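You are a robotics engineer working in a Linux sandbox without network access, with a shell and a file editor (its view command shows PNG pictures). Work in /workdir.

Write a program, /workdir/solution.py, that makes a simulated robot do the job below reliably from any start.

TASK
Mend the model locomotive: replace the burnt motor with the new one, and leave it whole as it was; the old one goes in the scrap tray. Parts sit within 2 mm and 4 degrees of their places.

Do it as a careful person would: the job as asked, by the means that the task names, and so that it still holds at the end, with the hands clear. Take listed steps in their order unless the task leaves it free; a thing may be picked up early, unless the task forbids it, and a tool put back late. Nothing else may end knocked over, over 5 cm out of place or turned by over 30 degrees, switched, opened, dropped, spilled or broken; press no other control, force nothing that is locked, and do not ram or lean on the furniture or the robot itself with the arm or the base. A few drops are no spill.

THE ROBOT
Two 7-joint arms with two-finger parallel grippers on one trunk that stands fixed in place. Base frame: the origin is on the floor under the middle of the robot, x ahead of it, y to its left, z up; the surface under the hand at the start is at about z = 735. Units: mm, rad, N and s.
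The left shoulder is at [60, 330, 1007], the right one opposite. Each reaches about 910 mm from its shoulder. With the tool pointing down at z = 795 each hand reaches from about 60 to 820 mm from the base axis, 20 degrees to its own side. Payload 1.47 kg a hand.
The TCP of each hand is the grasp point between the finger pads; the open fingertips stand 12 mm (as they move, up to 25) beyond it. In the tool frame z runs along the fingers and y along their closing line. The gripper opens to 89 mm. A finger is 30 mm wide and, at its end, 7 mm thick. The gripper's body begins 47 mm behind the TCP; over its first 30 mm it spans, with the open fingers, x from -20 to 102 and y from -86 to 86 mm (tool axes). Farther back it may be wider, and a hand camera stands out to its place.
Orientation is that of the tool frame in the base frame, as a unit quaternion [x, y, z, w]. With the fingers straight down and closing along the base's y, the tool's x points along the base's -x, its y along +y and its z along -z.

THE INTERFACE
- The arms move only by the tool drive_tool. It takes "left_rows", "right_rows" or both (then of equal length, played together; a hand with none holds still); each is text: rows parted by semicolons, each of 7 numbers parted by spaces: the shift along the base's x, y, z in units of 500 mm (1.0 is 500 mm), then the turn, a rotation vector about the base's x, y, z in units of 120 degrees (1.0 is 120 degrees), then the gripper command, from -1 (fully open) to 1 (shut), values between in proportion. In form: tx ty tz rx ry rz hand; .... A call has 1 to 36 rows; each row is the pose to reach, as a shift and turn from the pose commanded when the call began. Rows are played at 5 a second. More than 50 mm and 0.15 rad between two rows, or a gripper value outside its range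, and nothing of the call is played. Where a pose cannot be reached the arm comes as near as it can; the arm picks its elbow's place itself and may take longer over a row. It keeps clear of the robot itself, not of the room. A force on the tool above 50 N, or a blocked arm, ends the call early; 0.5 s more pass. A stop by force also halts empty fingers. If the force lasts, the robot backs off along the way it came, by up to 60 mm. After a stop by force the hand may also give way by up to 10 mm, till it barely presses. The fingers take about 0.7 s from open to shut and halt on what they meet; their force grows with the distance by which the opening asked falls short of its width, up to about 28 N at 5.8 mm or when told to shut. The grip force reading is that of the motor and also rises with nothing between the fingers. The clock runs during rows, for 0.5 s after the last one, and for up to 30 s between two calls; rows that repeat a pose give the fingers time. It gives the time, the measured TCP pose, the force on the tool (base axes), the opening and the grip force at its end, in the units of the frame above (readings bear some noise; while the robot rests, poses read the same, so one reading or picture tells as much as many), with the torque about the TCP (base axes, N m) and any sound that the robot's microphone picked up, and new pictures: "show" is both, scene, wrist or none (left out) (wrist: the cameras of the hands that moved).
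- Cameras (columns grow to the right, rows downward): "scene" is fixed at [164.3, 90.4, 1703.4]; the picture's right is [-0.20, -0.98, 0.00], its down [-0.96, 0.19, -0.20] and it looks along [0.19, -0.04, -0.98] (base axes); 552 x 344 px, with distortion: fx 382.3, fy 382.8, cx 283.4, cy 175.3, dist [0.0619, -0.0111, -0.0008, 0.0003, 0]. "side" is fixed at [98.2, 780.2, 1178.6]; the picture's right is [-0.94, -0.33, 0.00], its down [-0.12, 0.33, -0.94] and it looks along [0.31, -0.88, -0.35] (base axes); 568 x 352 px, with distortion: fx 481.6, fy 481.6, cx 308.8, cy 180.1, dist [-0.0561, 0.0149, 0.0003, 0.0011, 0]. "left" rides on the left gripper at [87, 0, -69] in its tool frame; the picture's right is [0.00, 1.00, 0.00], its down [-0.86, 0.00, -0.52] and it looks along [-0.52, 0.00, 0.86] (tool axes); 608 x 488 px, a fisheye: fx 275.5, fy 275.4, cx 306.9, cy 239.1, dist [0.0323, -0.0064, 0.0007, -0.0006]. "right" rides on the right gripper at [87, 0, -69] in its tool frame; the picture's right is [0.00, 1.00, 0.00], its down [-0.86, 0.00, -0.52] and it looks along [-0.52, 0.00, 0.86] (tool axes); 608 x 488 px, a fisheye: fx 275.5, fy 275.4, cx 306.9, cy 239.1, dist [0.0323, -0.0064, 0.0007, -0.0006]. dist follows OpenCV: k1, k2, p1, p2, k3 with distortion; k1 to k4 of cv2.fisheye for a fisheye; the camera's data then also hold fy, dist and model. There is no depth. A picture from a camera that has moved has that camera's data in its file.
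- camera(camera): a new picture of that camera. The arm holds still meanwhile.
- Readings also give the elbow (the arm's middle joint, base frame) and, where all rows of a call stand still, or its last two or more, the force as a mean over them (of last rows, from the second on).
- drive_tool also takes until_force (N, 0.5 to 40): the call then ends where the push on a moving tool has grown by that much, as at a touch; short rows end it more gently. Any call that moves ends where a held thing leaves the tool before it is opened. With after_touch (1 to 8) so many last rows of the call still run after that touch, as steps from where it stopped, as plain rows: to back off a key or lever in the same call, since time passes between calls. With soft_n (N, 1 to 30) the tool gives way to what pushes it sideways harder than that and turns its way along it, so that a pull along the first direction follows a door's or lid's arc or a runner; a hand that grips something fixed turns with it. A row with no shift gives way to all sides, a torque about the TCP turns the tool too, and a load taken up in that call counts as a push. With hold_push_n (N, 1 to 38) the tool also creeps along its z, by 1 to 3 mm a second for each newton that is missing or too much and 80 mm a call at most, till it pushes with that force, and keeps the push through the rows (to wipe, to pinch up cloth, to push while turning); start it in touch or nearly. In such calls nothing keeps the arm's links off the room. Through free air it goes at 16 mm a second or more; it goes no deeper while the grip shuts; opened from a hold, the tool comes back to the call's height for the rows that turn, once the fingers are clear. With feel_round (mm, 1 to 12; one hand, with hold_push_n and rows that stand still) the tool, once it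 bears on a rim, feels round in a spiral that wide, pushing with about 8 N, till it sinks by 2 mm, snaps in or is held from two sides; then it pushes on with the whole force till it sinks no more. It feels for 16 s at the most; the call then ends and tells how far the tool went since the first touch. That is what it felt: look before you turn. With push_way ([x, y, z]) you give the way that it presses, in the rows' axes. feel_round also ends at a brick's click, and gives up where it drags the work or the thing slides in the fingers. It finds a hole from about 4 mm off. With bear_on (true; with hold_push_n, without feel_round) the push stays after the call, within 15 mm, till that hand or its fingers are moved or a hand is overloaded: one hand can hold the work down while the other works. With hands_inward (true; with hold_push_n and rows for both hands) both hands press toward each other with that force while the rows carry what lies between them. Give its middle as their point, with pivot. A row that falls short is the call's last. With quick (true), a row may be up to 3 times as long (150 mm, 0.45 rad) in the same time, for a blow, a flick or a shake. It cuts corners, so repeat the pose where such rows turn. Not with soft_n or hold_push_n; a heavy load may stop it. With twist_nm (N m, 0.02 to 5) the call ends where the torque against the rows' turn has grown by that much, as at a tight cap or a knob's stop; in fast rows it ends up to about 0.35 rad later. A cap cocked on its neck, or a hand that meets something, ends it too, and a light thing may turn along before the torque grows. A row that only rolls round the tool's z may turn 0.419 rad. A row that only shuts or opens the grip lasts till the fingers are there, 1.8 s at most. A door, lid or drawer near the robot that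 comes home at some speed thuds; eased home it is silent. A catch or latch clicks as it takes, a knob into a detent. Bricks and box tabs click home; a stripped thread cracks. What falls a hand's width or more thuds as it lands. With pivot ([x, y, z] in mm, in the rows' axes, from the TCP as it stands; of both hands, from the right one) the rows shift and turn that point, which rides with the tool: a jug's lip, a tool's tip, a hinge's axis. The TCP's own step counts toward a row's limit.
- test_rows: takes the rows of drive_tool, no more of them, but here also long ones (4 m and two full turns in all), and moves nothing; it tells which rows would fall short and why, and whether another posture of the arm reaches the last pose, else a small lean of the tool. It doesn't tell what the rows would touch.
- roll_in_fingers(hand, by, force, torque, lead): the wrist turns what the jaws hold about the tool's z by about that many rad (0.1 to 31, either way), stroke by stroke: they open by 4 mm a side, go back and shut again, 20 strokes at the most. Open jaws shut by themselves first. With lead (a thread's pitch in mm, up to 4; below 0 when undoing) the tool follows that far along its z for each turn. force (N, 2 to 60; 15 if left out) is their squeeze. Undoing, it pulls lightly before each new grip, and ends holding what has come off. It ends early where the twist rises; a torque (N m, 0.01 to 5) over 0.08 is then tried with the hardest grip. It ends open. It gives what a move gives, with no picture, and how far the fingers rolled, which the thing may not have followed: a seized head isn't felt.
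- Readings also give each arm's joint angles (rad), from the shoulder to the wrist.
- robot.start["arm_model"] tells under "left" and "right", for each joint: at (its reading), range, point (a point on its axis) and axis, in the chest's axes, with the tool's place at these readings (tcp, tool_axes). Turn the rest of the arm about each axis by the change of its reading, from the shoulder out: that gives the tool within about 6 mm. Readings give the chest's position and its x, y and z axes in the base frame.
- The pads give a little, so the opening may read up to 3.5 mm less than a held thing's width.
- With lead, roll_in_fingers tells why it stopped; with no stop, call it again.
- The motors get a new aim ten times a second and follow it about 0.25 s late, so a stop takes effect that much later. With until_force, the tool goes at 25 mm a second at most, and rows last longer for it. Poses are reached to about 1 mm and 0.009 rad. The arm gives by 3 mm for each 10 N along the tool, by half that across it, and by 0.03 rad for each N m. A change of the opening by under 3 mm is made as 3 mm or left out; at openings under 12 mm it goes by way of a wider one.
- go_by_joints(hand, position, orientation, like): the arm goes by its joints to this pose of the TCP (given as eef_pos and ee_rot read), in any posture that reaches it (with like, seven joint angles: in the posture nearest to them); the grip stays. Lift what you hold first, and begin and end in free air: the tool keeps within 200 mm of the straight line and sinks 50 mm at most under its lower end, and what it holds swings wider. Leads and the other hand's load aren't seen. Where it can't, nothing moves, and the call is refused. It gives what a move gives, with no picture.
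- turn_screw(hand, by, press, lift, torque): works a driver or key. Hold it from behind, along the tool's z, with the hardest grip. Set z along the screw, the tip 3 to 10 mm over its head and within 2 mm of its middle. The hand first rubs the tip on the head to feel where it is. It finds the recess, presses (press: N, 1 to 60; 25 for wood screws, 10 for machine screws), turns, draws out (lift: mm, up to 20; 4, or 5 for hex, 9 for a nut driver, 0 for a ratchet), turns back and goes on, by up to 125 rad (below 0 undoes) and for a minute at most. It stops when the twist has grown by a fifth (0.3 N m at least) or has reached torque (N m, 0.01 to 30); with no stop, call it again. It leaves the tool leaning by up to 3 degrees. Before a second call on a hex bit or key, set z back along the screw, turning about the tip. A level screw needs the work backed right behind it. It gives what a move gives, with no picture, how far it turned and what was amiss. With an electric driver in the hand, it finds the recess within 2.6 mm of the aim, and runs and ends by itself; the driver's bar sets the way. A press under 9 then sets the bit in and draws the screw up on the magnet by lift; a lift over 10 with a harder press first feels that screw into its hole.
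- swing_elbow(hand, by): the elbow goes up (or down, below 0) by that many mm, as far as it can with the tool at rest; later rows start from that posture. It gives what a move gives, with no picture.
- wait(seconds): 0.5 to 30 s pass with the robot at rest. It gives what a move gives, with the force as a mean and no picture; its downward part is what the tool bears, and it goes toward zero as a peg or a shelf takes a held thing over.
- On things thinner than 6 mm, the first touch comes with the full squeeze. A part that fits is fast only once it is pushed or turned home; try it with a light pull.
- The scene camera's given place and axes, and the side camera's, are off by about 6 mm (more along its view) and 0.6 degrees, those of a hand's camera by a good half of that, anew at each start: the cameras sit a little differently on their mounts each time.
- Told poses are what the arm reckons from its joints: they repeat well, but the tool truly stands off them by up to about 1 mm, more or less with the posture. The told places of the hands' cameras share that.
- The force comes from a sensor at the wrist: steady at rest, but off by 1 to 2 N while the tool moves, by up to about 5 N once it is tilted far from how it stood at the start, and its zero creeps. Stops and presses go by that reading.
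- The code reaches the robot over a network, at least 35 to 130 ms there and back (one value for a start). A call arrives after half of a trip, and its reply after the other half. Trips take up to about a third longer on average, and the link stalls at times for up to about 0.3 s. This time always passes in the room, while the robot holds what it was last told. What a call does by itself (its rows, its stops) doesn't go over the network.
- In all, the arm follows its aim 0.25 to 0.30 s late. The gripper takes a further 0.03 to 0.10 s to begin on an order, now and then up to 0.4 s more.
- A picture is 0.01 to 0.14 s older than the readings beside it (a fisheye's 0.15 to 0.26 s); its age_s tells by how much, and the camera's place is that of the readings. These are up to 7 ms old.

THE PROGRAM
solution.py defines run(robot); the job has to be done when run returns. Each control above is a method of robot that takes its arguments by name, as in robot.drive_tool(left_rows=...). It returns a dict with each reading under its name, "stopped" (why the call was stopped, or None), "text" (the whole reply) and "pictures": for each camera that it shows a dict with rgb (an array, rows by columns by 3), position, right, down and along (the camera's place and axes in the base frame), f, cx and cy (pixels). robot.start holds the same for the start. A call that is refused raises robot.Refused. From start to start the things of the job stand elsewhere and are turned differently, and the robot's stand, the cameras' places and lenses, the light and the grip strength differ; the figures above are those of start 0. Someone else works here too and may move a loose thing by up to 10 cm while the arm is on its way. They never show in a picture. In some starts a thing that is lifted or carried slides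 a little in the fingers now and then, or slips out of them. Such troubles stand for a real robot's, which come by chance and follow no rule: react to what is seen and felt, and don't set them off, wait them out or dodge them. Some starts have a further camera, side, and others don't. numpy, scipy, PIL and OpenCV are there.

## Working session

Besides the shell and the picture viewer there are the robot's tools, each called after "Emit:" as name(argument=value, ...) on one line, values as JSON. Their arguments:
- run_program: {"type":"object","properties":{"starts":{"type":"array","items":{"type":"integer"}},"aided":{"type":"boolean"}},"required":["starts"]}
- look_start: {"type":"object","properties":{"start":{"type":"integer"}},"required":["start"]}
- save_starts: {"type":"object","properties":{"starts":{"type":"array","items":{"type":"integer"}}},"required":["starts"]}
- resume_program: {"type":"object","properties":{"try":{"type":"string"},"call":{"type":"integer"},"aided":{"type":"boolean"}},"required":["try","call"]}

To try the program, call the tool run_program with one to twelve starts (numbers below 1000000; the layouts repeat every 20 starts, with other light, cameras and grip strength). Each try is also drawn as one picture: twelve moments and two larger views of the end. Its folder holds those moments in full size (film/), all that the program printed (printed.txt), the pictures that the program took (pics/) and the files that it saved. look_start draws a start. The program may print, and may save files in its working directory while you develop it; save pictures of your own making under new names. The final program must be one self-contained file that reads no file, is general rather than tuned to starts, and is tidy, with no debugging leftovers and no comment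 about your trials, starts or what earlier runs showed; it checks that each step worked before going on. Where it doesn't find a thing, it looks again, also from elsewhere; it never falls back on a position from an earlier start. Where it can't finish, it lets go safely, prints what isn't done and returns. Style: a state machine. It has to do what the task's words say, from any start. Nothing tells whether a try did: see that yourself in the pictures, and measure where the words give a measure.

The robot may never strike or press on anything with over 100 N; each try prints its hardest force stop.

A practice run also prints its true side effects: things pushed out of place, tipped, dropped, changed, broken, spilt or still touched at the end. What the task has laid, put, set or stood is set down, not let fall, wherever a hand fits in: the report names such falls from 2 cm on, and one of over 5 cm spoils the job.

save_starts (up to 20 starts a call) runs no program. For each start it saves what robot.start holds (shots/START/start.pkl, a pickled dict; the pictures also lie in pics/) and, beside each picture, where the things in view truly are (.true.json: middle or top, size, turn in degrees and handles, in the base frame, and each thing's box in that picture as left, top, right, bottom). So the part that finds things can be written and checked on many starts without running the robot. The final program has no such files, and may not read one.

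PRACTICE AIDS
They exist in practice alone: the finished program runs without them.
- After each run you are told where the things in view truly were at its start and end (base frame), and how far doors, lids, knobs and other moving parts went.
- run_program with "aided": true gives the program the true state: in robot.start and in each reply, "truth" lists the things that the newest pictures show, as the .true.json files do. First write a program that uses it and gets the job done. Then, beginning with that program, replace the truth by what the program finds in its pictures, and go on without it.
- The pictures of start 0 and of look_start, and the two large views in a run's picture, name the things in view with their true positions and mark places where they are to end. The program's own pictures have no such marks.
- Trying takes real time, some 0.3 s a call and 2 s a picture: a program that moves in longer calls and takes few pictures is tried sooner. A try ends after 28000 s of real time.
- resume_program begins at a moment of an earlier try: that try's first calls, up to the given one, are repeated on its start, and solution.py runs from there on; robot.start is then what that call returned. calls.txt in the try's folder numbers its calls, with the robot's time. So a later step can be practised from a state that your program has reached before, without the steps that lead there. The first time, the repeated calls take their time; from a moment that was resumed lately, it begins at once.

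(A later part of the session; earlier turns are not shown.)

```bash
cd /workdir; cat src/a_model.py src/c_hand.py
```

```text
"""Replace the burnt motor of the model locomotive with the new one.

The right hand takes off shell, decoder, weight and motor while the left one holds the chassis
down, puts the burnt motor in the scrap tray, and builds the locomotive up again. Things are found
by their colours and then measured by fitting their edges in the right hand's camera.

Units are mm, degrees and N. A frame is a 4 x 4 matrix. A thing's frame has its origin under its
middle, x along its length and z up. A hand's frame has its origin at the TCP, the fingers along
-z, closing along y, and the camera on the -x side.
"""
import collections
import dataclasses
import itertools

import cv2
import numpy as np
from numpy.linalg import inv, norm
from scipy.ndimage import maximum_filter1d
from scipy.optimize import least_squares
from scipy.spatial.transform import Rotation


# ---------------------------------------------------------------------------------------- geometry

def pose(x=0.0, y=0.0, z=0.0, yaw=0.0, pitch=0.0, roll=0.0):
    frame = np.eye(4)
    frame[:3, :3] = Rotation.from_euler('ZYX', [yaw, pitch, roll], degrees=True).as_matrix()
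    frame[:3, 3] = x, y, z
    return frame


def numbers(frame):
    """The inverse of pose: x, y, z, yaw, pitch, roll."""
    return np.r_[frame[:3, 3], Rotation.from_matrix(frame[:3, :3]).as_euler('ZYX', degrees=True)]


def carried(frame, points):
    return np.asarray(points, float) @ frame[:3, :3].T + frame[:3, 3]


def raised(frame, by):
    return pose(z=by) @ frame


def levelled(frame):
    return pose(*numbers(frame)[:4])


def tilt(frame):
    return np.degrees(np.arccos(np.clip(frame[2, 2], -1, 1)))


def box(x0, x1, y0, y1, z0, z1):
    return np.sort(np.reshape([x0, x1, y0, y1, z0, z1], (3, 2)).astype(float))


def box_skin(bounds, spacing):
    """Points on the faces of a box."""
    axes = [np.linspace(lo, hi, int((hi - lo) / spacing) + 2) for lo, hi in bounds]
    grid = np.stack(np.meshgrid(*axes), -1).reshape(-1, 3)
    return grid[((grid == bounds[:, 0]) | (grid == bounds[:, 1])).any(1)]


def hidden(eye, points, bodies):
    """Which of the points the bodies hide from the eye."""
    covered = np.zeros(len(points), bool)
    for frame, boxes in bodies:
        start = carried(inv(frame), points)
        ray = carried(inv(frame), eye) - start
        ray[abs(ray) < 1e-9] = 1e-9
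        for bounds in boxes:
            near, far = (bounds[:, 0] + 0.25 - start) / ray, (bounds[:, 1] - 0.25 - start) / ray
            covered |= np.minimum(near, far).max(1).clip(min=0) < np.maximum(near, far).min(1).clip(max=1)
    return covered


# ------------------------------------------------------------------------------------------ shapes

def chain(*points):
    return list(zip(points[:-1], points[1:]))


def rectangle(x0, x1, half_width, z):
    return chain((x0, -half_width, z), (x1, -half_width, z), (x1, half_width, z), (x0, half_width, z),
                 (x0, -half_width, z))


def ring(centre, radius, first, second, sides=16):
    angles = np.linspace(0, 2 * np.pi, sides + 1)[:, None]
    rim = np.cos(angles) * first + np.sin(angles) * second
    return chain(*(centre + rim * radius / np.cos(np.pi / sides)))


def both_sides(edges):
    return [np.multiply(edge, (1, side, 1)) for edge in edges for side in (1, -1)]


def both_ends(edges):
    return [np.multiply(edge, (end, 1, 1)) for edge in edges for end in (1, -1)]


def block(colour, x0, x1, half_width, z0, z1):
    return [(colour, box(x0, x1, -half_width, half_width, z0, z1))]


def twin_blocks(colour, x0, x1, *rest):
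    return block(colour, x0, x1, *rest) + block(colour, -x1, -x0, *rest)


class Shape:
    """Coloured boxes that fill a thing, and points along the edges that show in a picture."""

    def __init__(self, solids, edges):
        self.solids, self.edges = solids, np.array(edges, float)
        self.boxes = np.array([bounds for _, bounds in solids])
        self.hull = np.c_[self.boxes[:, :, 0].min(0), self.boxes[:, :, 1].max(0)]
        self.height = self.hull[2, 1]
        self.skin = np.vstack([box_skin(bounds, 3) for bounds in self.boxes])
        points, tangents = [], []
        for start, end in self.edges:
            count = max(1, int(norm(end - start) / 2))
            points += [start + (end - start) * (k + 0.5) / count for k in range(count)]
            tangents += [(end - start) / norm(end - start)] * count
        self.points, self.tangents = np.array(points), np.array(tangents)

    def colours_from_above(self, x, y):
        """The thing's colour at these places, or '' beside it."""
        colours = np.full(x.shape, '', 'U8')
        for colour, bounds in sorted(self.solids, key=lambda solid: solid[1][2, 1]):
            colours[(x >= bounds[0, 0]) & (x <= bounds[0, 1]) & (y >= bounds[1, 0]) & (y <= bounds[1, 1])] = colour
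        return colours

    def level_of(self, colour):
        heights = np.array([bounds[2] for name, bounds in self.solids if name == colour])
        return (heights.min() + heights.max()) / 2


X, Y, Z = np.eye(3)


def shell_shape():
    roof = [(21.15, 18.5 * v, 43.6 - 3.4 * v * v) for v in np.linspace(-1, 1, 7)]
    side = [((24, 13.6, 35.7), (82.5, 13.6, 35.7)), ((24, 15.35, 33.3), (82.5, 15.35, 33.3)),
            ((82.5, 15.35, 0), (82.5, 15.35, 33.3)), ((22, 15.35, 0), (82.5, 15.35, 0)),
            ((19.1, 18.2, 0), (19.1, 18.2, 37)), ((0, 18.5, 40.4), (21.15, 18.5, 40.4))]
    for z in (19.2, 22.8):
        side += [((22, 15.35, z), (82.5, 15.35, z)), ((0, 18.2, z), (18, 18.2, z))]
    end = [((82.5, -13.6, 35.7), (82.5, 13.6, 35.7)), ((82.5, -15.35, 0), (82.5, 15.35, 0))]
    return Shape(block('orange', -82.5, 82.5, 15.35, 0, 33.3) + block('orange', -82.5, 82.5, 13.6, 0, 35.7)
                 + block('orange', -19.1, 19.1, 18.2, 0, 40) + twin_blocks('slate', 62, 74, 6, 35, 36)
                 + block('slate', -21.15, 21.15, 18.5, 39.2, 40.4) + block('slate', -21.15, 21.15, 8, 40, 42.8),
                 both_ends(both_sides(side) + end + chain(*roof) + ring((68, 0, 36.4), 8, X, Y)))


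def decoder_shape():
    traces = [((18, y, 11.9), (60.3, y, 11.9)) for y in (6.7, 8.35)]
    end = (rectangle(25.9, 36.4, 4.1, 12.1) + rectangle(61.2, 66.3, 2.1, 14.1) + both_sides(traces)
           + [((17.1, -9.55, 11.9), (17.1, 9.55, 11.9))])
    return Shape(block('green', -66.1, 66.1, 10, 10.2, 11.9) + block('blue', -17.1, 17.1, 9.55, 11, 18)
                 + twin_blocks('slate', 47.7, 58.9, 5.5, 0, 10.5),
                 rectangle(-66.1, 66.1, 10, 11.9) + rectangle(-17.1, 17.1, 9.55, 18) + both_ends(end))


def weight_shape():
    side = chain((0, 10.4, 17.1), (31.3, 10.4, 17.1), (31.3, 10.4, 0), (41.05, 10.4, 0), (41.05, 10.4, 23))
    return Shape(block('grey', -41.05, 41.05, 10.4, 17.1, 23) + twin_blocks('grey', 31.3, 41.05, 10.4, 0, 23),
                 rectangle(-41.05, 41.05, 10.4, 23)
                 + both_ends(both_sides(side) + [((41.05, -10.4, 0), (41.05, 10.4, 0))]))


def motor_shape(body, flywheel):
    side = chain((0, 8, 17), (14.7, 8, 17), (14.7, 4.05, 20.3))
    end = (both_sides(side) + rectangle(9, 13, 2, 20.3)
           + ring((19.5, 0, 10), 7.2, Y, Z, 14) + ring((25.8, 0, 10), 7.2, Y, Z, 14))
    solids = block(body, -15, 15, 8, 0, 17) + block(body, -15, 15, 6, 0, 18.5) + block(body, -15, 15, 4, 0, 20.3)
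    for half_width, half_height in ((6.8, 2.5), (5.1, 5.1), (2.5, 6.8)):
        solids += twin_blocks(flywheel, 19.2, 26.2, half_width, 10 - half_height, 10 + half_height)
    return Shape(solids, rectangle(-14.7, 14.7, 4.05, 20.3) + both_ends(end))


def chassis_shape():
    """The chassis on its track, with the origin in the middle of the deck."""
    def socket(x0, x1, half_width, z, wall):
        return rectangle(x0, x1, half_width, z) + rectangle(x0 + wall, x1 - wall, half_width - wall, z)

    end = (socket(29.25, 42.9, 12.4, 4.8, 1.4) + socket(45.1, 61.3, 8, 19.1, 2.05)
           + rectangle(71.75, 78.4, 10.7, 9))
    return Shape(block('slate', -105, 105, 18.5, -17, 0) + block('brown', -131, 131, 24, -25, -17)
                 + twin_blocks('brown', 106, 116, 16, -17, -5) + twin_blocks('slate', 29.25, 42.9, 12.4, 0, 4.8)
                 + twin_blocks('slate', 45.1, 61.3, 8, 0, 19.1) + twin_blocks('slate', 71.75, 78.4, 10.7, 0, 9),
                 rectangle(-98.6, 98.6, 18.5, 0) + socket(-18, 18, 10.4, 1.8, 1.7) + both_ends(end))


def tray_shape():
    walls = [('red', box(-65, 65, 41 * side, 45 * side, 0, 25)) for side in (1, -1)]
    return Shape(block('red', -65, 65, 45, 0, 4) + twin_blocks('red', 61, 65, 45, 0, 25) + walls,
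                 both_ends([((65, -36, 25), (65, 36, 25))]) + both_sides([((-56, 45, 25), (56, 45, 25))]))


def hand_boxes(width):
    """What a hand fills at this opening: fingers, their links, body and camera."""
    tip, half = -finger_reach(width), width / 2
    boxes = [box(-22, 22, -50, 50, 47, 77), box(-45, 45, -45, 45, 77, 220), box(-104, -68, -18, 18, 47, 100)]
    for side in (1, -1):
        for half_breadth, thickness, z0, z1 in ((15, 8, tip, tip + 15), (15, 14, tip + 15, tip + 35),
                                                (20, 26, tip + 35, tip + 48), (20, 56 - 0.3 * half, tip + 48, 77)):
            boxes.append(box(-half_breadth, half_breadth, side * half, side * (half + thickness), z0, z1))
    return np.array(boxes)


def finger_reach(width):
    """How far the fingertips stand beyond the TCP."""
    return np.interp(width, [0, 16, 25, 35, 45, 60, 89], [24.5, 25.3, 25.3, 24.6, 23.4, 21.1, 12.1])


# ------------------------------------------------------------------------------------------- hands

OPEN = 89.0
TOOL_TO_HAND = np.diag([-1.0, 1.0, -1.0, 1.0])
WRIST_YAWS = (-305, 15)


class Trouble(Exception):
    """A step did not work out."""


def unwound(frame):
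    """A hand frame's numbers, with the yaw counted the way that the wrist can turn."""
    values = numbers(frame)
    values[3] = (values[3] + 325) % 360 - 325
    return values


def way(start, goal, step):
    """Frames from start to goal, at most step mm and 7.5 degrees apart."""
    first, change = unwound(start), unwound(goal) - unwound(start)
    count = max(1, int(np.ceil(max(norm(change[:3]) / step, abs(change[3:]).sum() / 7.5))))
    return [pose(*(first + change * k / count)) for k in range(1, count + 1)]


class Hand:
    """One arm. readings is the newest reply of the robot, and is shared by both hands."""

    def __init__(self, robot, side, readings):
        self.robot, self.side, self.readings, self.opening = robot, side, readings, OPEN

    @property
    def frame(self):
        tool = pose(*self.readings[self.side + '_eef_pos'])
        tool[:3, :3] = Rotation.from_quat(self.readings[self.side + '_ee_rot']).as_matrix()
        return tool @ TOOL_TO_HAND

    @property
    def force(self):
        return np.array(self.readings[self.side + '_wrist_force'], float)

    @property
    def width(self):
        return float(self.readings[self.side + '_gripper_width'])

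    def heard(self, *sounds):
        lines = [line for line in self.readings['text'].splitlines() if line.startswith('heard')]
        return any(sound in line for sound in sounds for line in lines)

    def play(self, frames, opening=None, **options):
        """Run through the frames in one call. Tells whether an expected touch ended it."""
        if opening is not None:
            self.opening = opening
        here, rows = self.frame, []
        for frame in frames:
            turn = Rotation.from_matrix(frame[:3, :3] @ here[:3, :3].T).as_rotvec() / np.radians(120)
            values = np.r_[(frame - here)[:3, 3] / 500, turn, np.clip(1 - 2 * self.opening / OPEN, -1, 1)]
            rows.append(' '.join('%.6f' % value for value in values))
        self.readings.update(self.robot.drive_tool(**{self.side + '_rows': ';'.join(rows)}, **options))
        stopped = self.readings['stopped']
        if stopped and 'until_force' not in options:
            raise Trouble('the %s hand was stopped: %s' % (self.side, stopped))
        return bool(stopped)

    def move(self, goal, opening=None, step=35, rest=0, **options):
        while len(way(self.frame, goal, step)) > 22:
            before = self.frame
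            self.play(way(before, goal, step)[:18], opening)
            if abs(unwound(self.frame) - unwound(before)).max() < 2:
                raise Trouble('the %s hand does not move' % self.side)
        touched = self.play(way(self.frame, goal, step) + [goal] * rest, opening, **options)
        miss = numbers(inv(goal) @ self.frame)
        if not touched and (norm(miss[:3]) > 8 or norm(miss[3:]) > 4):
            raise Trouble('the %s hand cannot reach its pose' % self.side)
        return touched

    def shift(self, x=0.0, y=0.0, z=0.0):
        """A small step from the commanded pose; the force is read at rest after it."""
        self.play([pose(x, y, z) @ self.frame] * 3)

    def set_fingers(self, opening):
        self.play([self.frame] * 3, opening)

    def touch(self, depth, force=3.0, step=1.5):
        """Go down till something is met; tells whether that happened within depth."""
        rows = way(self.frame, raised(self.frame, -depth), max(step, depth / 35))
        return self.play(rows, until_force=force)


class Terrain:
    """The height of whatever stands on the board, widened by a margin."""
    CELL, CELLS = 2.0, 500

    def __init__(self, chassis, bodies, margin):
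        self.to_chassis, self.base = inv(chassis), chassis[2, 3]
        across = (np.arange(self.CELLS) - self.CELLS / 2) * self.CELL
        x, y = np.meshgrid(across, across, indexing='ij')
        leaflet = BOARD_LEVEL + ((LEAFLET_FOOT - y) * LEAFLET_SLOPE).clip(max=LEAFLET_HEIGHT)
        self.heights = np.where((y <= LEAFLET_FOOT) & (abs(x) < LEAFLET_HALF_WIDTH), leaflet, -1000).astype(np.float32)
        for points in bodies:
            cells, levels = self.cells(points)
            np.maximum.at(self.heights, cells, levels)
        size = 2 * int(round(margin / self.CELL)) + 1
        self.heights = cv2.dilate(self.heights, cv2.getStructuringElement(cv2.MORPH_ELLIPSE, (size, size)))

    def cells(self, points):
        local = carried(self.to_chassis, points)
        index = np.rint(local[:, :2] / self.CELL + self.CELLS / 2).astype(int).clip(0, self.CELLS - 1)
        return (index[:, 0], index[:, 1]), local[:, 2]

    def overlap(self, points):
        """How far the points have to rise to be clear of everything; below 0, their room to spare."""
        cells, levels = self.cells(points)
        return (self.heights[cells] - levels).max()


def hand_skin(width):
    return np.vstack([box_skin(bounds, 5 if bounds[2, 0] < 20 else 10) for bounds in hand_boxes(width)])
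```

```bash
cd /workdir; cat src/b_vision.py src/dbg.py; cat mk.sh lg.sh
```

```text
# ------------------------------------------------------------------------------------------ vision

# Ranges of log(R / G), log(B / G) and log(G), each taken relative to the cream board.
COLOURS = {
    'orange': ((0.42, 0.88), (-0.6, -0.03), (-2.0, 0.3)),
    'red': ((0.72, 2.0), (-0.1, 0.25), (-3.0, -0.6)),
    'green': ((-2.0, -0.17), (-0.8, 0.1), (-2.0, 0.3)),
    'blue': ((-1.0, -0.1), (0.4, 2.0), (-2.0, 0.3)),
    'gold': ((-0.02, 0.4), (-2.0, -0.36), (-1.5, 1.0)),
    'grey': ((-0.2, 0.02), (0.085, 0.3), (-0.75, 1.0)),
    'slate': ((-0.2, 0.03), (0.06, 0.3), (-3.0, -0.35)),
    'brown': ((0.05, 0.4), (-0.5, 0.13), (-3.0, -0.65)),
}
COLOUR_SOFTNESS = (0.06, 0.05, 0.2)


def sample(image, pixels):
    pixels = pixels.astype(np.float32)
    return cv2.remap(image, pixels[..., 0], pixels[..., 1], cv2.INTER_CUBIC)


def camera_frame(picture):
    frame = pose(*picture['position'])
    frame[:3, :3] = Rotation.from_matrix(np.c_[picture['right'], picture['down'], picture['along']]).as_matrix()
    return frame


class View:
    """A picture with its camera. mount corrects the camera's told frame, in the camera's own axes."""

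    def __init__(self, picture, told, mount, blockers, board_points):
        self.lens, self.told, self.blockers = picture, told, blockers
        self.camera = told @ pose(*mount)
        self.image = cv2.GaussianBlur(np.asarray(picture['rgb'], np.float32), (0, 0), 0.6)
        self.tones = self.tones_against_board(board_points)

    def project(self, points, camera=None):
        x, y, z = np.moveaxis(carried(inv(self.camera if camera is None else camera), points), -1, 0)
        k = self.lens.get('dist', np.zeros(5))
        if self.lens.get('model') == 'fisheye':
            radius = np.hypot(x, y) + 1e-9
            angle = np.arctan2(radius, z)
            scale = angle * np.polyval([k[3], k[2], k[1], k[0], 1], angle ** 2) / radius
            u, v = x * scale, y * scale
        else:
            x, y = x / z.clip(min=1), y / z.clip(min=1)
            square = x * x + y * y
            scale = np.polyval([k[4], k[1], k[0], 1], square.clip(max=2))
            u = x * scale + 2 * k[2] * x * y + k[3] * (square + 2 * x * x)
            v = y * scale + 2 * k[3] * x * y + k[2] * (square + 2 * y * y)
        return np.stack([self.lens['cx'] + self.lens['f'] * u,
                         self.lens['cy'] + self.lens.get('fy', self.lens['f']) * v], -1)

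    def shows(self, points, bodies=()):
        """Which of the points are in the picture, and hidden by neither the hand nor the bodies."""
        rows, columns = self.image.shape[:2]
        pixels = self.project(points)
        inside = (pixels > 4).all(1) & (pixels < (columns - 5, rows - 5)).all(1)
        if self.lens.get('model') == 'fisheye':
            inside &= (norm(pixels - (columns / 2, rows / 2), axis=1) < columns / 2 - 6) & (pixels[:, 1] < 0.84 * rows)
        return inside & ~hidden(self.camera[:3, 3], points, [*self.blockers, *bodies])

    def tones_against_board(self, board_points):
        seen = board_points[self.shows(board_points)]
        colours = sample(self.image, self.project(seen)[None])[0] if len(seen) > 50 else self.image.reshape(-1, 3)
        bright = colours[colours[:, 1] >= np.percentile(colours[:, 1], 30)]
        middle = np.median(bright[:, 1]) + 8
        board = middle * np.median((bright + 8) / (bright[:, 1:2] + 8), axis=0)
        red, green, blue = np.moveaxis(np.log((self.image + 8) / board), -1, 0)
        return np.dstack([red - green, blue - green, green]).astype(np.float32)

    def likeness(self, colour, points):
        """From 0 to 1, how well a grid of points has this colour."""
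        tones, ranges = sample(self.tones, self.project(points)), np.array(COLOURS[colour])
        depth = np.minimum(tones - ranges[:, 0], ranges[:, 1] - tones) / COLOUR_SOFTNESS
        return (0.5 + depth.min(-1)).clip(0, 1).astype(np.float32)

    def contrasts(self, points, tangents, reach):
        """The contrast across edges, every quarter pixel up to reach pixels to either side."""
        pixels = self.project(points)
        along = self.project(points + 0.5 * tangents) - pixels
        along /= norm(along, axis=1, keepdims=True) + 1e-9
        normals = along[:, ::-1] * (1, -1)
        across = np.arange(-reach - 0.5, reach + 0.51, 0.25)[:, None] * normals[:, None]
        strips = sum(sample(self.image, (pixels + slide * along)[:, None] + across) for slide in (-1.5, 0, 1.5)) / 3
        return pixels, normals, norm(strips[:, 4:] - strips[:, :-4], axis=2)


def spot(view, shape, centre, radius, floor):
    """The level frame near centre where the shape's colours match the picture best, and the score."""
    cell = 1.0 if radius < 40 else 2.0
    size = norm(shape.hull[:2, 1]) + 10
    kernel_x, kernel_y = np.meshgrid(*[np.arange(-int(size / cell), int(size / cell) + 1) * cell] * 2)
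    names = sorted(set(shape.colours_from_above(kernel_x, kernel_y).ravel()) - {''})
    steps = np.arange(-radius - size, radius + size, cell)
    x, y = np.meshgrid(centre[0] + steps, centre[1] + steps)
    maps = {name: view.likeness(name, np.dstack([x, y, 0 * x + floor + shape.level_of(name)])) for name in names}
    near = np.hypot(x - centre[0], y - centre[1]) <= radius
    best = (-np.inf, None)
    for yaw in np.arange(-90, 90, 5.0):
        cos, sin = np.cos(np.radians(yaw)), np.sin(np.radians(yaw))
        colours = shape.colours_from_above(cos * kernel_x + sin * kernel_y, cos * kernel_y - sin * kernel_x)
        distance = cv2.distanceTransform((colours == '').astype(np.uint8), cv2.DIST_L2, 3) * cell
        halo = (distance > 2) & (distance < 9)
        score = near * 1.0
        for name in names:
            kernel = (colours == name) / (colours == name).sum() - halo / halo.sum()
            score *= cv2.filter2D(maps[name], -1, kernel.astype(np.float32)).clip(min=0) ** (1 / len(names))
        at = np.unravel_index(score.argmax(), score.shape)
        if score[at] > best[0]:
            best = (score[at], pose(x[at], y[at], floor, yaw))
    return best[1], best[0]


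class Fit:
    """A shape's frame, refined from a guess until its edges lie on those of the picture.

    slack says how far the guess may be off, in x, y, z, yaw, pitch and roll of the shape's own axes.
    support is the share of the edges in view that the picture bears out.
    """

    def __init__(self, view, shape, guess, slack, bodies=()):
        self.view, self.shape, self.guess, self.bodies = view, shape, guess, bodies
        self.slack, self.change, self.support = np.array(slack, float), np.zeros(6), 0.0
        if not self.choose_points():
            return
        for axes, share in (((0, 1, 3), 1), ((0, 2, 4), 1), ((0, 1, 3), 0.4)):
            self.search(axes, share)
        if not self.choose_points():
            return
        for reach in (3, 2, 1.5, 1.5):
            self.refine(reach)
        borne_out = (self.weights > 0.2) & (abs(self.misses(self.change)) < 1)
        lengthwise = abs(self.tangents[:, 0]) > 0.7
        self.support = min(borne_out[group].sum() / max(group.sum(), 8) for group in (lengthwise, ~lengthwise))

    @property
    def frame(self):
        return self.guess @ pose(*self.change)

    def choose_points(self):
        points, tangents = carried(self.frame, self.shape.points), self.shape.tangents @ self.frame[:3, :3].T
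        rays = points - self.view.camera[:3, 3]
        seen = self.view.shows(points, [*self.bodies, (self.frame, self.shape.boxes)])
        seen &= abs((rays * tangents).sum(1)) < 0.93 * norm(rays, axis=1)
        self.points, self.tangents = self.shape.points[seen], self.shape.tangents[seen]
        return seen.sum() >= 20

    def measure(self, reach):
        self.pixels, self.normals, contrasts = self.view.contrasts(
            carried(self.frame, self.points), self.tangents @ self.frame[:3, :3].T, reach)
        return contrasts

    def misses(self, change):
        pixels = self.view.project(carried(self.guess @ pose(*change), self.points))
        return ((pixels - self.pixels) * self.normals).sum(1)

    def slopes(self):
        here = self.misses(self.change)
        return np.array([self.misses(self.change + 0.1 * axis) - here for axis in np.eye(6)]).T / 0.1

    def search(self, axes, share):
        """Try a grid of changes along three axes, and keep the one that meets most contrast."""
        axes = list(axes)
        self.measure(1)
        slopes, spans = self.slopes()[:, axes], self.slack[axes] * share
        sweeps = np.percentile(abs(slopes), 90, axis=0) * spans
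        counts = np.round(sweeps / 0.8).clip(0, 14).astype(int)
        grid = np.array(list(itertools.product(*[np.arange(-n, n + 1) / max(n, 1) for n in counts])))
        reach = int((abs(slopes) @ spans).max()) + 2
        contrasts = self.measure(reach)
        merit = contrasts / (contrasts + 12)
        merit = maximum_filter1d(merit, max(1, int(2 * (sweeps / counts.clip(min=1)).max())), axis=1)
        columns = np.rint(((grid * spans) @ slopes.T + reach) * 4).astype(np.int32)
        scores = merit[np.arange(len(merit)), columns].mean(1)
        changes = self.change[axes] + grid * spans
        self.change[axes] = changes[(scores - 0.01 * ((changes / self.slack[axes]) ** 2).sum(1)).argmax()]

    def refine(self, reach):
        """Pair each point with the edge next to it in the picture, and solve for the frame."""
        contrasts = self.measure(reach)
        offsets = np.arange(-reach, reach + 0.01, 0.25)[1:-1]
        before, middle, after = contrasts[:, :-2], contrasts[:, 1:-1], contrasts[:, 2:]
        peaks = np.where((middle >= before) & (middle > after), middle, 0)
        chosen = np.arange(len(peaks)), (peaks * np.exp(-(offsets / reach) ** 2)).argmax(1)
        between = 0.125 * (before - after)[chosen] / (before - 2 * middle + after)[chosen].clip(max=-1e-6)
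        self.weights = np.where(peaks[chosen] > 4, (peaks[chosen] / 25).clip(max=1), 0)
        self.pixels = self.pixels + (offsets[chosen[1]] + between.clip(-0.25, 0.25))[:, None] * self.normals
        stiffness = np.diag(4 / self.slack)
        for _ in range(3):
            misses = self.misses(self.change)
            trust = self.weights / np.hypot(1, misses / (0.25 * reach))
            self.change -= np.linalg.lstsq(np.r_[self.slopes() * trust[:, None], stiffness],
                                           np.r_[misses * trust, stiffness @ self.change], rcond=None)[0]


def calibrate(fits, frame):
    """The camera's mount, and the level frame at the given height, that explain all fits of one thing."""
    start = numbers(frame)

    def unpack(values):
        return values[:6], pose(*(start[:4] + (values[6], values[7], 0, values[8])))

    def residuals(values):
        mount, placed = unpack(values)
        parts = [values[:6] / (4, 4, 4, 0.5, 0.5, 0.5), values[9:] * 8]
        for fit, arm_error in zip(fits, values[9:].reshape(-1, 3)):
            pixels = fit.view.project(carried(placed, fit.points) + arm_error, fit.view.told @ pose(*mount))
            trust = fit.weights / np.hypot(1, fit.misses(fit.change) / 0.4)
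            parts.append(((pixels - fit.pixels) * fit.normals).sum(1) * trust)
        return np.concatenate(parts)

    return unpack(least_squares(residuals, np.zeros(9 + 3 * len(fits)), max_nfev=12).x)


# ======== development hooks ========
import pickle as _pk, time as _tm
np.set_printoptions(precision=1, suppress=True, linewidth=250)
_log = open('log.txt', 'w'); _J = {}
def _p(*a): print(*a, file=_log, flush=True)
_play = Hand.play
def _dplay(self, frames, opening=None, **o):
    try: return _play(self, frames, opening, **o)
    finally:
        r = self.readings; _J['n'] = _J.get('n', 0) + 1
        _p('    %d %s n%d' % (_J['n'], self.side[0], len(frames)), unwound(self.frame), 'e', numbers(inv(frames[-1]) @ self.frame), 'F', self.force, 'T', r[self.side + '_ft_torque'], 'w', self.width,
           'L%.1f' % r['left_wrist_force'][2], r['stopped'] or '', *[l for l in r['text'].splitlines() if l.startswith('heard')], *o)
Hand.play = _dplay
_fit = Fit.__init__
def _dfit(self, view, shape, guess, slack, bodies=()):
    _fit(self, view, shape, guess, slack, bodies)
    _p('  FIT v%s h%.0f' % (getattr(view, 'id', '?'), shape.height), numbers(self.frame), 'chg', self.change, 'sup %.2f' % self.support, 'slack', slack[0], slack[2])
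Fit.__init__ = _dfit
_spot = spot
def spot(view, shape, centre, radius, floor):
    f, s = _spot(view, shape, centre, radius, floor); _p('  SPOT v%s h%.0f r%d' % (getattr(view, 'id', '?'), shape.height, radius), numbers(f)[:4], '%.2f' % s); return f, s
_look = Job.look
def _dlook(self, *a):
    v = _look(self, *a); v.id = _J['v'] = _J.get('v', 0) + 1
    T = self.readings.get('truth')
    _pk.dump(dict(pic={k: x for k, x in v.lens.items() if k != 'rgb'}, png=cv2.imencode('.png', v.lens['rgb'])[1], hand=self.right.frame, told=v.told, mount=self.mount, w=self.right.width, truth=T, in_hand=self.in_hand, part=self.part and self.part.name,
                  things={t.name: (t.frame, t.place) for t in [self.chassis, self.tray, *self.parts]}), open('v%03d.pkl' % v.id, 'wb'))
    if T: _p('  TRUTH', *['%s%s y%s t%s' % (t['name'].split()[-1 if 'loco' in t['name'] or 'scrap' in t['name'] else 0], [int(c) for c in t['centre']], t.get('yaw'), t.get('tilt')) for t in T if 'centre' in t and 'size' in t and any(k in t['name'] for k in ('motor', 'shell', 'chassis', 'decoder', 'weight', 'tray'))])
    return v
Job.look = _dlook
def _wrap(name):
    f = getattr(Job, name)
    def g(self):
        _J['job'] = self; _p('STATE', name, self.part and self.part.name, 't=%s' % self.readings['clock'], 'mount', self.mount if name == 'survey' else '')
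        try: return f(self)
        except Exception as e: _p('TROUBLE', name, e); raise
    g.__name__ = name; setattr(Job, name, g)
for _n in 'find_locomotive measure_locomotive survey choose locate grip pull_off carry set_down lay_in press inspect withdraw recover'.split(): _wrap(_n)
#!/bin/sh
cd /workdir; cat src/a_model.py src/b_vision.py src/c_hand.py src/d_job.py > prog.py
if [ "$1" = clean ]; then cp prog.py solution.py; else cat prog.py src/dbg.py > solution.py; fi
python3 -m pyflakes prog.py 2>/dev/null; python3 -c "import ast;ast.parse(open('solution.py').read())"
#!/bin/sh
# lg.sh run [pattern] : compact log
cd /workdir; grep -E "${2:-STATE|TROUBLE}" runs/$1*/log.txt -h | sed 's/ mount *$//; s/  */ /g; s/\[ /[/g' | cut -c1-${3:-170}
```

```bash
cd /workdir; grep -n "STATE lay_in" runs/016_start0/log.txt; awk '/STATE lay_in/{f=1} f' runs/016_start0/log.txt | sed 's/  */ /g; s/\[ /[/g' | cut -c1-200 | head -90
```

```text
235:STATE lay_in new motor t=232.7 mount 
291:STATE lay_in new motor t=283.6 mount 
364:STATE lay_in new motor t=357.0 mount 
435:STATE lay_in new motor t=427.9 mount 
528:STATE lay_in new motor t=525.6 mount 
STATE lay_in new motor t=232.7 mount 
 150 r n4 [450.5 14.6 809.4 -271. 0.1 -0.4] e [-0.1 -0. -0. -0. 0. -0. ] F [-0.3 0.5 -0.6] T [-0.07, -0.05, 0.0] w 15.9 L0.0 show
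 TRUTH new[451, 14, 787] y89.0 t0 bridge[513, -113, 755] y-91.0 t0 decoder[376, -150, 753] y-90.0 t0 shell[306, 3, 765] y-90.0 t0 burnt[335, 179, 758] y-90.0 t0 chassis[450, 16, 770] y-91.0 t0 tray[33
 FIT v23 h20 [450.9 14.3 777.1 89. -0.3 -0.4] chg [-0.4 -0.2 0.4 -0. -0.3 0. ] sup 0.88 slack 8 8
 151 r n2 [451.5 14.6 809.1 -270.5 0. 0.2] e [0.2 -0.6 -0.3 0.2 -0.1 0.2] F [-0.3 0.6 -0.5] T [-0.08, -0.05, 0.0] w 15.9 L0.2 
 152 r n3 [450.3 13.6 806.1 -270.5 0. 0.2] e [-0.8 0.6 0.5 0.2 -0.1 0.2] F [-0.4 0.6 -0.4] T [-0.09, -0.05, 0.0] w 15.9 L0.1 until_force
 153 r n3 [451.9 14.6 804.7 -271. 0.5 0.2] e [0.2 -1. -0.4 -0.3 0.4 0.2] F [-0.1 0.5 -0.4] T [-0.06, -0.02, 0.01] w 15.9 L0.0 
 154 r n3 [450.6 14.6 803.7 -271. 0.5 0.2] e [0.1 0.8 -0.2 -0. 0. 0. ] F [-0.2 0.5 -0.4] T [-0.06, -0.03, 0.01] w 15.9 L0.0 
 155 r n3 [450.7 14.7 803.7 -271. 0.5 0.2] e [0.2 0.1 0.8 -0. 0. 0. ] F [-0.4 0.5 -0.5] T [-0.06, -0.06, 0.01] w 15.9 L0.0 
 156 r n3 [451.6 14.8 803.2 -271. 0.5 0.2] e [0.3 -0.8 0.3 -0. 0. 0. ] F [-0.2 0.7 1.1] T [-0.07, -0.01, 0.0] w 15.9 L0.4 
 157 r n3 [451.6 14.9 803.2 -271. 0.6 0.1] e [0. -0. 0.8 -0. 0.1 -0.1] F [-1.1 0.5 2.8] T [-0.14, -0.07, -0.01] w 15.9 L0.2 
 158 r n3 [450.5 15.6 801.9 -270.8 0.5 0.2] e [0.7 0.9 -0.5 0.2 -0.1 0.1] F [-0.2 2.1 1.5] T [-0.06, -0.06, 0.01] w 15.9 L0.0 
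 159 r n3 [450.4 15.2 800.1 -271. 0.6 0.2] e [-0.8 0.1 -1. -0.2 0.1 0.1] F [-0.5 1.1 1.4] T [-0.07, -0.04, 0.02] w 15.9 L0.1 
 160 r n3 [450.8 14.9 800.2 -271. 0.5 0.2] e [-0.3 -0.4 -0.4 -0. -0.1 -0.1] F [-0.2 0.2 -2.4] T [-0.04, -0.04, 0.01] w 15.9 L-0.1 
 161 r n3 [450.9 15.4 800.3 -271. 0.4 0.1] e [0.5 -0.1 0.1 -0. -0.1 -0.1] F [-0.2 0.6 0.1] T [-0.08, -0.04, 0.0] w 27.3 L0.2 
 162 r n3 [450.8 14.6 829.4 -271. 0.4 -0.1] e [-0.8 0.1 0.8 -0. -0. -0.2] F [-0.4 0.5 0.1] T [-0.07, -0.07, 0.0] w 27.3 L0.0 
STATE press new motor t=248.8 mount 
 163 r n1 [450.9 27.4 826.1 -270.5 -0. -0.2] e [0.9 0.1 -0.5 0.2 -0. -0.2] F [-0.1 0.4 0.1] T [-0.05, -0.02, 0.01] w 88.8 L0.2 
 164 r n4 [450.6 27.5 826. -270.5 -0.1 -0.1] e [0.1 0.3 -0.1 -0. -0.1 0.1] F [-0.3 0.4 0.1] T [-0.06, -0.05, 0.01] w 88.8 L0.2 show
 TRUTH new[451, 14, 778] y89.0 t0 bridge[513, -113, 755] y-91.0 t0 decoder[376, -150, 753] y-90.0 t0 shell[306, 3, 765] y-90.0 t0 burnt[335, 179, 758] y-90.0 t0 chassis[450, 15, 770] y-91.0 t0 tray[33
 FIT v24 h20 [450.6 16.2 764.7 89.2 0. -0. ] chg [1.7 0.3 0.1 -0.1 0. -0. ] sup 0.59 slack 5 1.5
 FIT v24 h19 [450.6 14.8 768.7 89. -0. 0. ] chg [0.3 0.3 0.1 -0.4 -0. 0. ] sup 0.83 slack 5 0.4
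 165 r n6 [451.2 14.3 823.6 -271. -0. -0.2] e [-0.5 -0.6 0.5 0. -0. -0.2] F [-0.5 0.6 0. ] T [-0.08, -0.08, 0.01] w 0.0 L0.1 
 166 r n3 [450.3 14.7 814.6 -271. -0. -0.2] e [-0.1 0.3 -0.5 0. -0. -0.2] F [-0.1 0.6 0.1] T [-0.08, -0.02, 0.01] w 0.0 L0.0 
 167 r n15 [450.4 14.8 812.2 -271. -0. -0.2] e [0.1 -0.1 12.6 -0. 0. 0. ] F [-0.5 0.5 0.6] T [-0.07, -0.04, 0.01] w 0.0 L-0.1 stopped in row 5 (right hand): the force on the tool changed by as much as
 168 r n3 [450.4 14.8 812.2 -271. -0. -0.2] e [0. -0. 0.6 0. 0. -0. ] F [-0.9 0.1 2.7] T [-0.1, -0.02, 0.0] w 0.0 L0.1 
 169 r n3 [450.4 14.8 812.1 -271. -0. -0.2] e [0. -0. 0.9 0. 0. -0. ] F [-1.1 0.2 2.8] T [-0.13, -0.04, 0.0] w 0.0 L-0.1 
 170 r n3 [450.5 14.9 812.1 -271. 0.1 -0.1] e [0.1 -0.1 1. 0. 0.1 0.1] F [-1.9 -0.5 4.9] T [-0.16, -0.01, -0.01] w 0.0 L0.0 
 171 r n3 [450.6 14.9 811.9 -271. 0.1 -0.1] e [0. -0.1 0.8 0. 0. 0. ] F [-2.3 -0.5 6.3] T [-0.22, 0.02, 0.01] w 0.0 L0.1 
 172 r n3 [450.7 15.2 811.5 -271. -0. -0.2] e [0.3 -0.1 0.6 -0. -0.1 -0.1] F [-2.9 -0.9 7.8] T [-0.19, 0.0, -0.01] w 0.0 L0.0 
 173 r n3 [450.7 14.9 810.2 -270.8 -0.2 -0.1] e [-0.3 -0. -0.3 0.2 -0.2 0.1] F [-2.6 -0.4 8. ] T [-0.03, 0.0, 0.03] w 0.0 L-0.1 
 174 r n3 [450.5 15.2 809.2 -271. 0. 0. ] e [0.3 0.2 -0. -0.2 0.2 0.1] F [-3.3 -1.7 9.2] T [-0.11, 0.07, -0.01] w 0.0 L0.1 
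 175 r n3 [450.5 15.2 809.2 -271. 0. 0. ] e [0. 0. 1. 0. 0. 0.] F [-3.2 -1.4 9.3] T [-0.15, 0.08, 0.0] w 0.0 L0.1 
 176 r n3 [450.5 15.2 809.2 -271. 0.1 -0.1] e [0. 0. 1. -0. 0.1 -0.1] F [-3.1 -0.6 10.8] T [-0.2, 0.08, -0.01] w 0.0 L0.0 
 177 r n3 [450.5 15.3 809.2 -271. 0.1 -0.1] e [0.1 0. 1. 0. 0. 0. ] F [-4. -1.2 12.5] T [-0.22, 0.09, -0.02] w 0.0 L0.0 
 178 r n3 [450.5 15.3 809.2 -271. 0.1 -0.1] e [-0. -0. 1. 0. 0. 0.] F [-4.9 -1.9 14.8] T [-0.25, 0.09, 0.02] w 0.0 L0.0 
 179 r n3 [450.6 15.3 809.1 -271. 0. 0. ] e [0. -0.1 0.6 -0. -0.1 0.1] F [-5.8 -2.6 16.8] T [-0.25, 0.11, 0.02] w 0.0 L0.3 
 180 r n3 [450.3 14.5 809.2 -271. 0.1 -0.1] e [-0.8 0.3 -8. -0. 0.1 -0.1] F [-0.3 0.8 1. ] T [-0.04, -0.02, 0.01] w 0.0 L0.0 
TROUBLE press the right hand cannot reach its pose
STATE recover new motor t=271.7 mount 
 181 l n1 [455.3 292.6 899.5 -0.8 -0.1 -48. ] e [-0.2 0.1 -0.6 0. -0.2 -0. ] F [0.2 0.5 -0.1] T [-0.11, 0.03, -0.05] w 0.0 L-0.1 
 182 r n3 [450.5 14.7 843.9 -271. -0.1 -0.1] e [0.4 0. -0.4 -0. -0.2 0. ] F [-0.3 0.3 0. ] T [-0.04, -0.04, 0.0] w 0.0 L-0.1 
STATE locate new motor t=273.7 mount 
 183 r n1 [451.6 25.8 827.3 -271.5 0.2 0.4] e [-1. -0.8 0.7 -0.4 0.2 0.4] F [-0.4 0.2 0.4] T [-0.04, -0.08, 0.0] w 88.8 L-0.3 
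 184 r n4 [450.8 26.9 826.2 -271. 0.2 0.3] e [1.1 0.8 -1.1 0.5 -0.1 -0.1] F [-0.2 0.5 0.1] T [-0.06, -0.04, 0.01] w 88.8 L-0.1 show
 TRUTH new[451, 15, 775] y89.0 t0 bridge[514, -113, 755] y-91.0 t0 decoder[376, -150, 753] y-90.0 t0 shell[307, 3, 765] y-90.0 t0 burnt[335, 179, 758] y-90.0 t0 chassis[451, 15, 770] y-91.0 t0 tray[33
 FIT v25 h20 [451.1 15.2 764.7 89. -0.1 0. ] chg [0.4 -0.4 0.1 -0. -0.1 0. ] sup 0.78 slack 5 1.5
 FIT v25 h19 [450.9 14.9 768.6 89.1 -0. -0. ] chg [0. -0.3 0. 0.1 -0. -0. ] sup 0.86 slack 5 0.4
STATE grip new motor t=276.0 mount 
 185 r n1 [451.4 15.5 815.7 -271.3 -0.1 -0.2] e [0.3 -0.3 0.6 -0.3 -0. -0.3] F [0. 0.5 0.1] T [-0.06, 0.0, 0.01] w 27.6 L-0.1 
 186 r n2 [451.2 14.6 815.8 -270.8 -0.2 0.3] e [-0.6 -0.1 0.1 0.2 -0.1 0.3] F [-0.3 0.5 0.1] T [-0.07, -0.05, 0.01] w 27.6 L-0.2 
 187 r n6 [450.3 15.7 796.4 -271.3 -0. -0.2] e [0.5 0.8 -0.3 -0.3 0.1 -0.2] F [-0.5 0.4 -0.2] T [-0.05, -0.08, 0.01] w 27.6 L-0.3 until_force
 188 r n3 [450.4 15.5 796.4 -271.3 -0. -0.2] e [-0.2 -0.1 -0. 0. 0. -0. ] F [-0.1 0. 0. ] T [-0.05, -0.04, 0.02] w 15.9 L-0.3 
STATE carry new motor t=281.8 mount 
 189 r n1 [450.5 15.1 808.4 -271.3 -0. -0.2] e [-0.4 -0.1 0.5 0. 0. -0. ] F [-0.3 0.5 -3.1] T [-0.08, -0.04, 0.01] w 15.9 L-0.2 
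 190 r n1 [450.6 15.6 807.2 -270.8 -0. -0.2] e [0.5 0.3 -0.7 0.1 -0.1 -0.2] F [-0.5 0.6 -3. ] T [-0.07, -0.07, 0.01] w 15.9 L-0.4 
STATE lay_in new motor t=283.6 mount 
 191 r n4 [450.7 15.6 807.2 -270.8 -0. -0.2] e [0. -0.1 -0. 0. 0. -0. ] F [-0.2 0.4 -3. ] T [-0.05, -0.03, 0.0] w 15.9 L-0.4 show
 TRUTH new[451, 15, 786] y89.0 t0 bridge[514, -113, 755] y-91.0 t0 decoder[376, -150, 753] y-90.0 t0 shell[307, 3, 765] y-90.0 t0 burnt[335, 179, 758] y-90.0 t0 chassis[451, 15, 781] y-90.0 t0 tray[33
 FIT v26 h20 [450.9 14.7 776.3 89.2 0.3 -0.1] chg [-0.6 -0.2 0.7 -0. 0.3 0. ] sup 0.89 slack 8 8
 192 r n2 [451.5 14.4 807.2 -270.8 -0.2 0.3] e [-0.7 -0.6 -0. 0.1 -0.2 0.3] F [-0.3 0.5 -2.6] T [-0.07, -0.04, 0.01] w 15.9 L-0.3 
 193 r n3 [450.7 15.7 805.2 -270.8 0.6 -0.1] e [0.6 0.2 0.6 0.1 0.5 -0.1] F [-0.2 0.5 -3. ] T [-0.06, -0.04, 0.01] w 15.9 L-0.3 until_force
 194 r n3 [450.4 14.8 804.1 -270.8 -0. -0.2] e [-0.3 0.5 0. 0.1 -0.1 -0.2] F [-0.3 0.3 -3. ] T [-0.04, -0.04, 0.01] w 15.9 L-0.1 
 195 r n3 [450.5 14.8 803.3 -270.8 -0. -0.2] e [-0.2 0.1 0. 0. 0. -0. ] F [-0.5 0.4 -3. ] T [-0.05, -0.06, 0.01] w 15.9 L-0.4 
 196 r n3 [451.4 15.6 802.2 -270.8 -0. -0.2] e [0.6 -0.7 -0.3 0. 0. -0. ] F [-0.2 0.5 -3.1] T [-0.06, -0.04, 0.01] w 15.9 L-0.3 
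 197 r n3 [451.3 15.3 801.2 -270.8 -0. -0.2] e [-0.1 -0.2 -0.2 0. 0. -0. ] F [-0.3 0.5 -3.1] T [-0.06, -0.04, 0.01] w 15.9 L-0.3 
 198 r n3 [450.7 15.3 800.6 -270.8 -0. -0.2] e [0.1 0.4 0.2 0. 0. -0. ] F [-0.4 0.5 -2.9] T [-0.06, -0.06, 0.01] w 15.9 L-0.2 
 199 r n3 [450.7 15.3 799.6 -270.8 -0. -0.2] e [0.1 0.1 -0.2 0. 0. -0. ] F [-0.3 0.3 -2.8] T [-0.03, -0.04, 0.01] w 15.9 L-0.3 
 200 r n3 [450.5 15.2 798.8 -270.8 -0. -0.2] e [-0. 0.3 0. 0. 0. -0. ] F [-0.2 0.5 -2.9] T [-0.07, -0.03, 0.0] w 15.9 L-0.3 
 201 r n3 [451.5 15. 797.5 -270.8 -0. -0.2] e [-0.2 -0.8 -0.5 0. 0. -0. ] F [-1. 0.6 -3.3] T [-0.09, -0.04, -0.01] w 15.9 L-0.2 
 202 r n3 [451.5 15. 797.7 -270.8 -0. -0.2] e [-0.1 -0.3 1. 0. 0. -0. ] F [-0.6 0.5 -3.1] T [-0.06, -0.06, 0.0] w 15.9 L0.1 
 203 r n3 [450.3 15.2 796.9 -270.8 -0. -0.2] e [0.1 0.9 0. 0. 0. -0. ] F [-0.5 0.4 -2.9] T [-0.05, -0.07, 0.01] w 15.9 L0.0 
 204 r n3 [451.4 15.1 796.5 -270.8 -0. -0.2] e [-0.1 -0.8 0.4 0. 0. -0. ] F [-0.5 0.5 -1.9] T [-0.06, -0.07, 0.02] w 15.9 L-0.2 
 205 r n3 [450.7 15.3 796.4 -270.8 -0. -0.2] e [0.1 0.7 0.7 0. 0. -0. ] F [0.5 0.3 -0.6] T [-0.07, -0.08, 0.02] w 15.9 L-0.1 
 206 r n3 [450.7 15.3 796.4 -270.8 -0. -0.2] e [-0. 0. -0.6 0. 0. -0. ] F [-0.1 0.3 -0.2] T [-0.07, -0.05, 0.01] w 15.9 L-0.4 
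 207 r n3 [450.6 15.2 795.5 -271.3 0.1 -0.2] e [-0.1 0.1 -0.9 -0.5 0.1 -0.1] F [-0.2 0.4 0. ] T [-0.06, -0.04, 0.01] w 27.3 L-0.2 
 208 r n3 [450.5 15. 823.8 -271.3 0.1 -0.2] e [-0.2 0.1 0. -0. 0. -0. ] F [-0.2 0.5 -0.1] T [-0.07, -0.02, 0.0] w 27.3 L-0.2 
STATE press new motor t=305.9 mount 
 209 r n1 [450.7 15. 826.5 -271.3 0.1 -0.2] e [0. -0.2 -0.1 -0. 0. -0. ] F [-0.2 0.2 -0.3] T [-0.02, -0.03, 0.0] w 27.3 L-0.2 
 210 r n1 [451.2 26.8 826.7 -270.6 -0.1 0.4] e [-0. -0.1 0.1 0.2 -0.1 0.4] F [-0.4 0.3 -0.1] T [-0.04, -0.05, 0.01] w 88.8 L-0.4 
 211 r n4 [451.2 26.8 826.8 -270.6 -0.1 0.4] e [0. 0. 0.1 -0. 0. 0. ] F [-0.2 0.5 -0.1] T [-0.06, -0.02, 0.01] w 88.8 L-0.1 show
 TRUTH new[451, 15, 775] y89.0 t0 bridge[514, -113, 755] y-91.0 t0 decoder[376, -150, 753] y-90.0 t0 shell[307, 3, 765] y-90.0 t0 burnt[335, 179, 758] y-90.0 t0 chassis[450, 14, 770] y-90.0 t0 tray[33
 FIT v27 h20 [450.8 14.9 764.7 89.1 -0. -0. ] chg [0. 0.1 0.1 -0. -0. -0. ] sup 0.77 slack 5 1.5
 FIT v27 h19 [450.8 14.6 768.7 89.6 -0. 0. ] chg [-0.3 0.1 0.1 0.5 -0. 0. ] sup 0.92 slack 5 0.4
 212 r n6 [450.9 14.3 823.3 -270.3 -0.1 -0.1] e [-0.3 -0.1 0.2 0.1 -0.1 -0.1] F [-0.5 0.6 -0.5] T [-0.08, -0.06, 0.0] w 0.0 L-0.3 
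 213 r n3 [450.8 15.2 814.6 -270.5 -0.1 -0.1] e [0.6 0. -0.5 -0.1 -0.1 -0.1] F [-0.2 0.4 -0.1] T [-0.05, -0.03, 0.01] w 0.0 L0.0 
 214 r n15 [450.9 15.2 809.3 -270.3 -0. -0.2] e [0. -0.1 9.7 0.2 0.1 -0.1] F [-0.2 0.5 0.3] T [-0.07, -0.04, 0.01] w 0.0 L0.0 stopped in row 8 (right hand): the force on the tool changed by as much as
 215 r n3 [450.9 15.2 809.3 -270.5 -0. -0.2] e [0. -0. 0.6 -0.2 0. -0. ] F [-1. 0.1 2.7] T [-0.1, -0.05, -0.01] w 0.0 L-0.2 
 216 r n3 [450.9 15.2 809.3 -270.5 -0. -0.2] e [0. -0. 1. 0. 0. 0.] F [-1.7 -0.6 4.6] T [-0.11, 0.01, 0.01] w 0.0 L-0.1 
 217 r n3 [450.9 15.3 809.3 -270.5 -0. -0.2] e [0.1 -0. 1. 0. 0. 0. ] F [-2. -0.5 4.6] T [-0.12, -0.04, 0.01] w 0.0 L-0.2 
```

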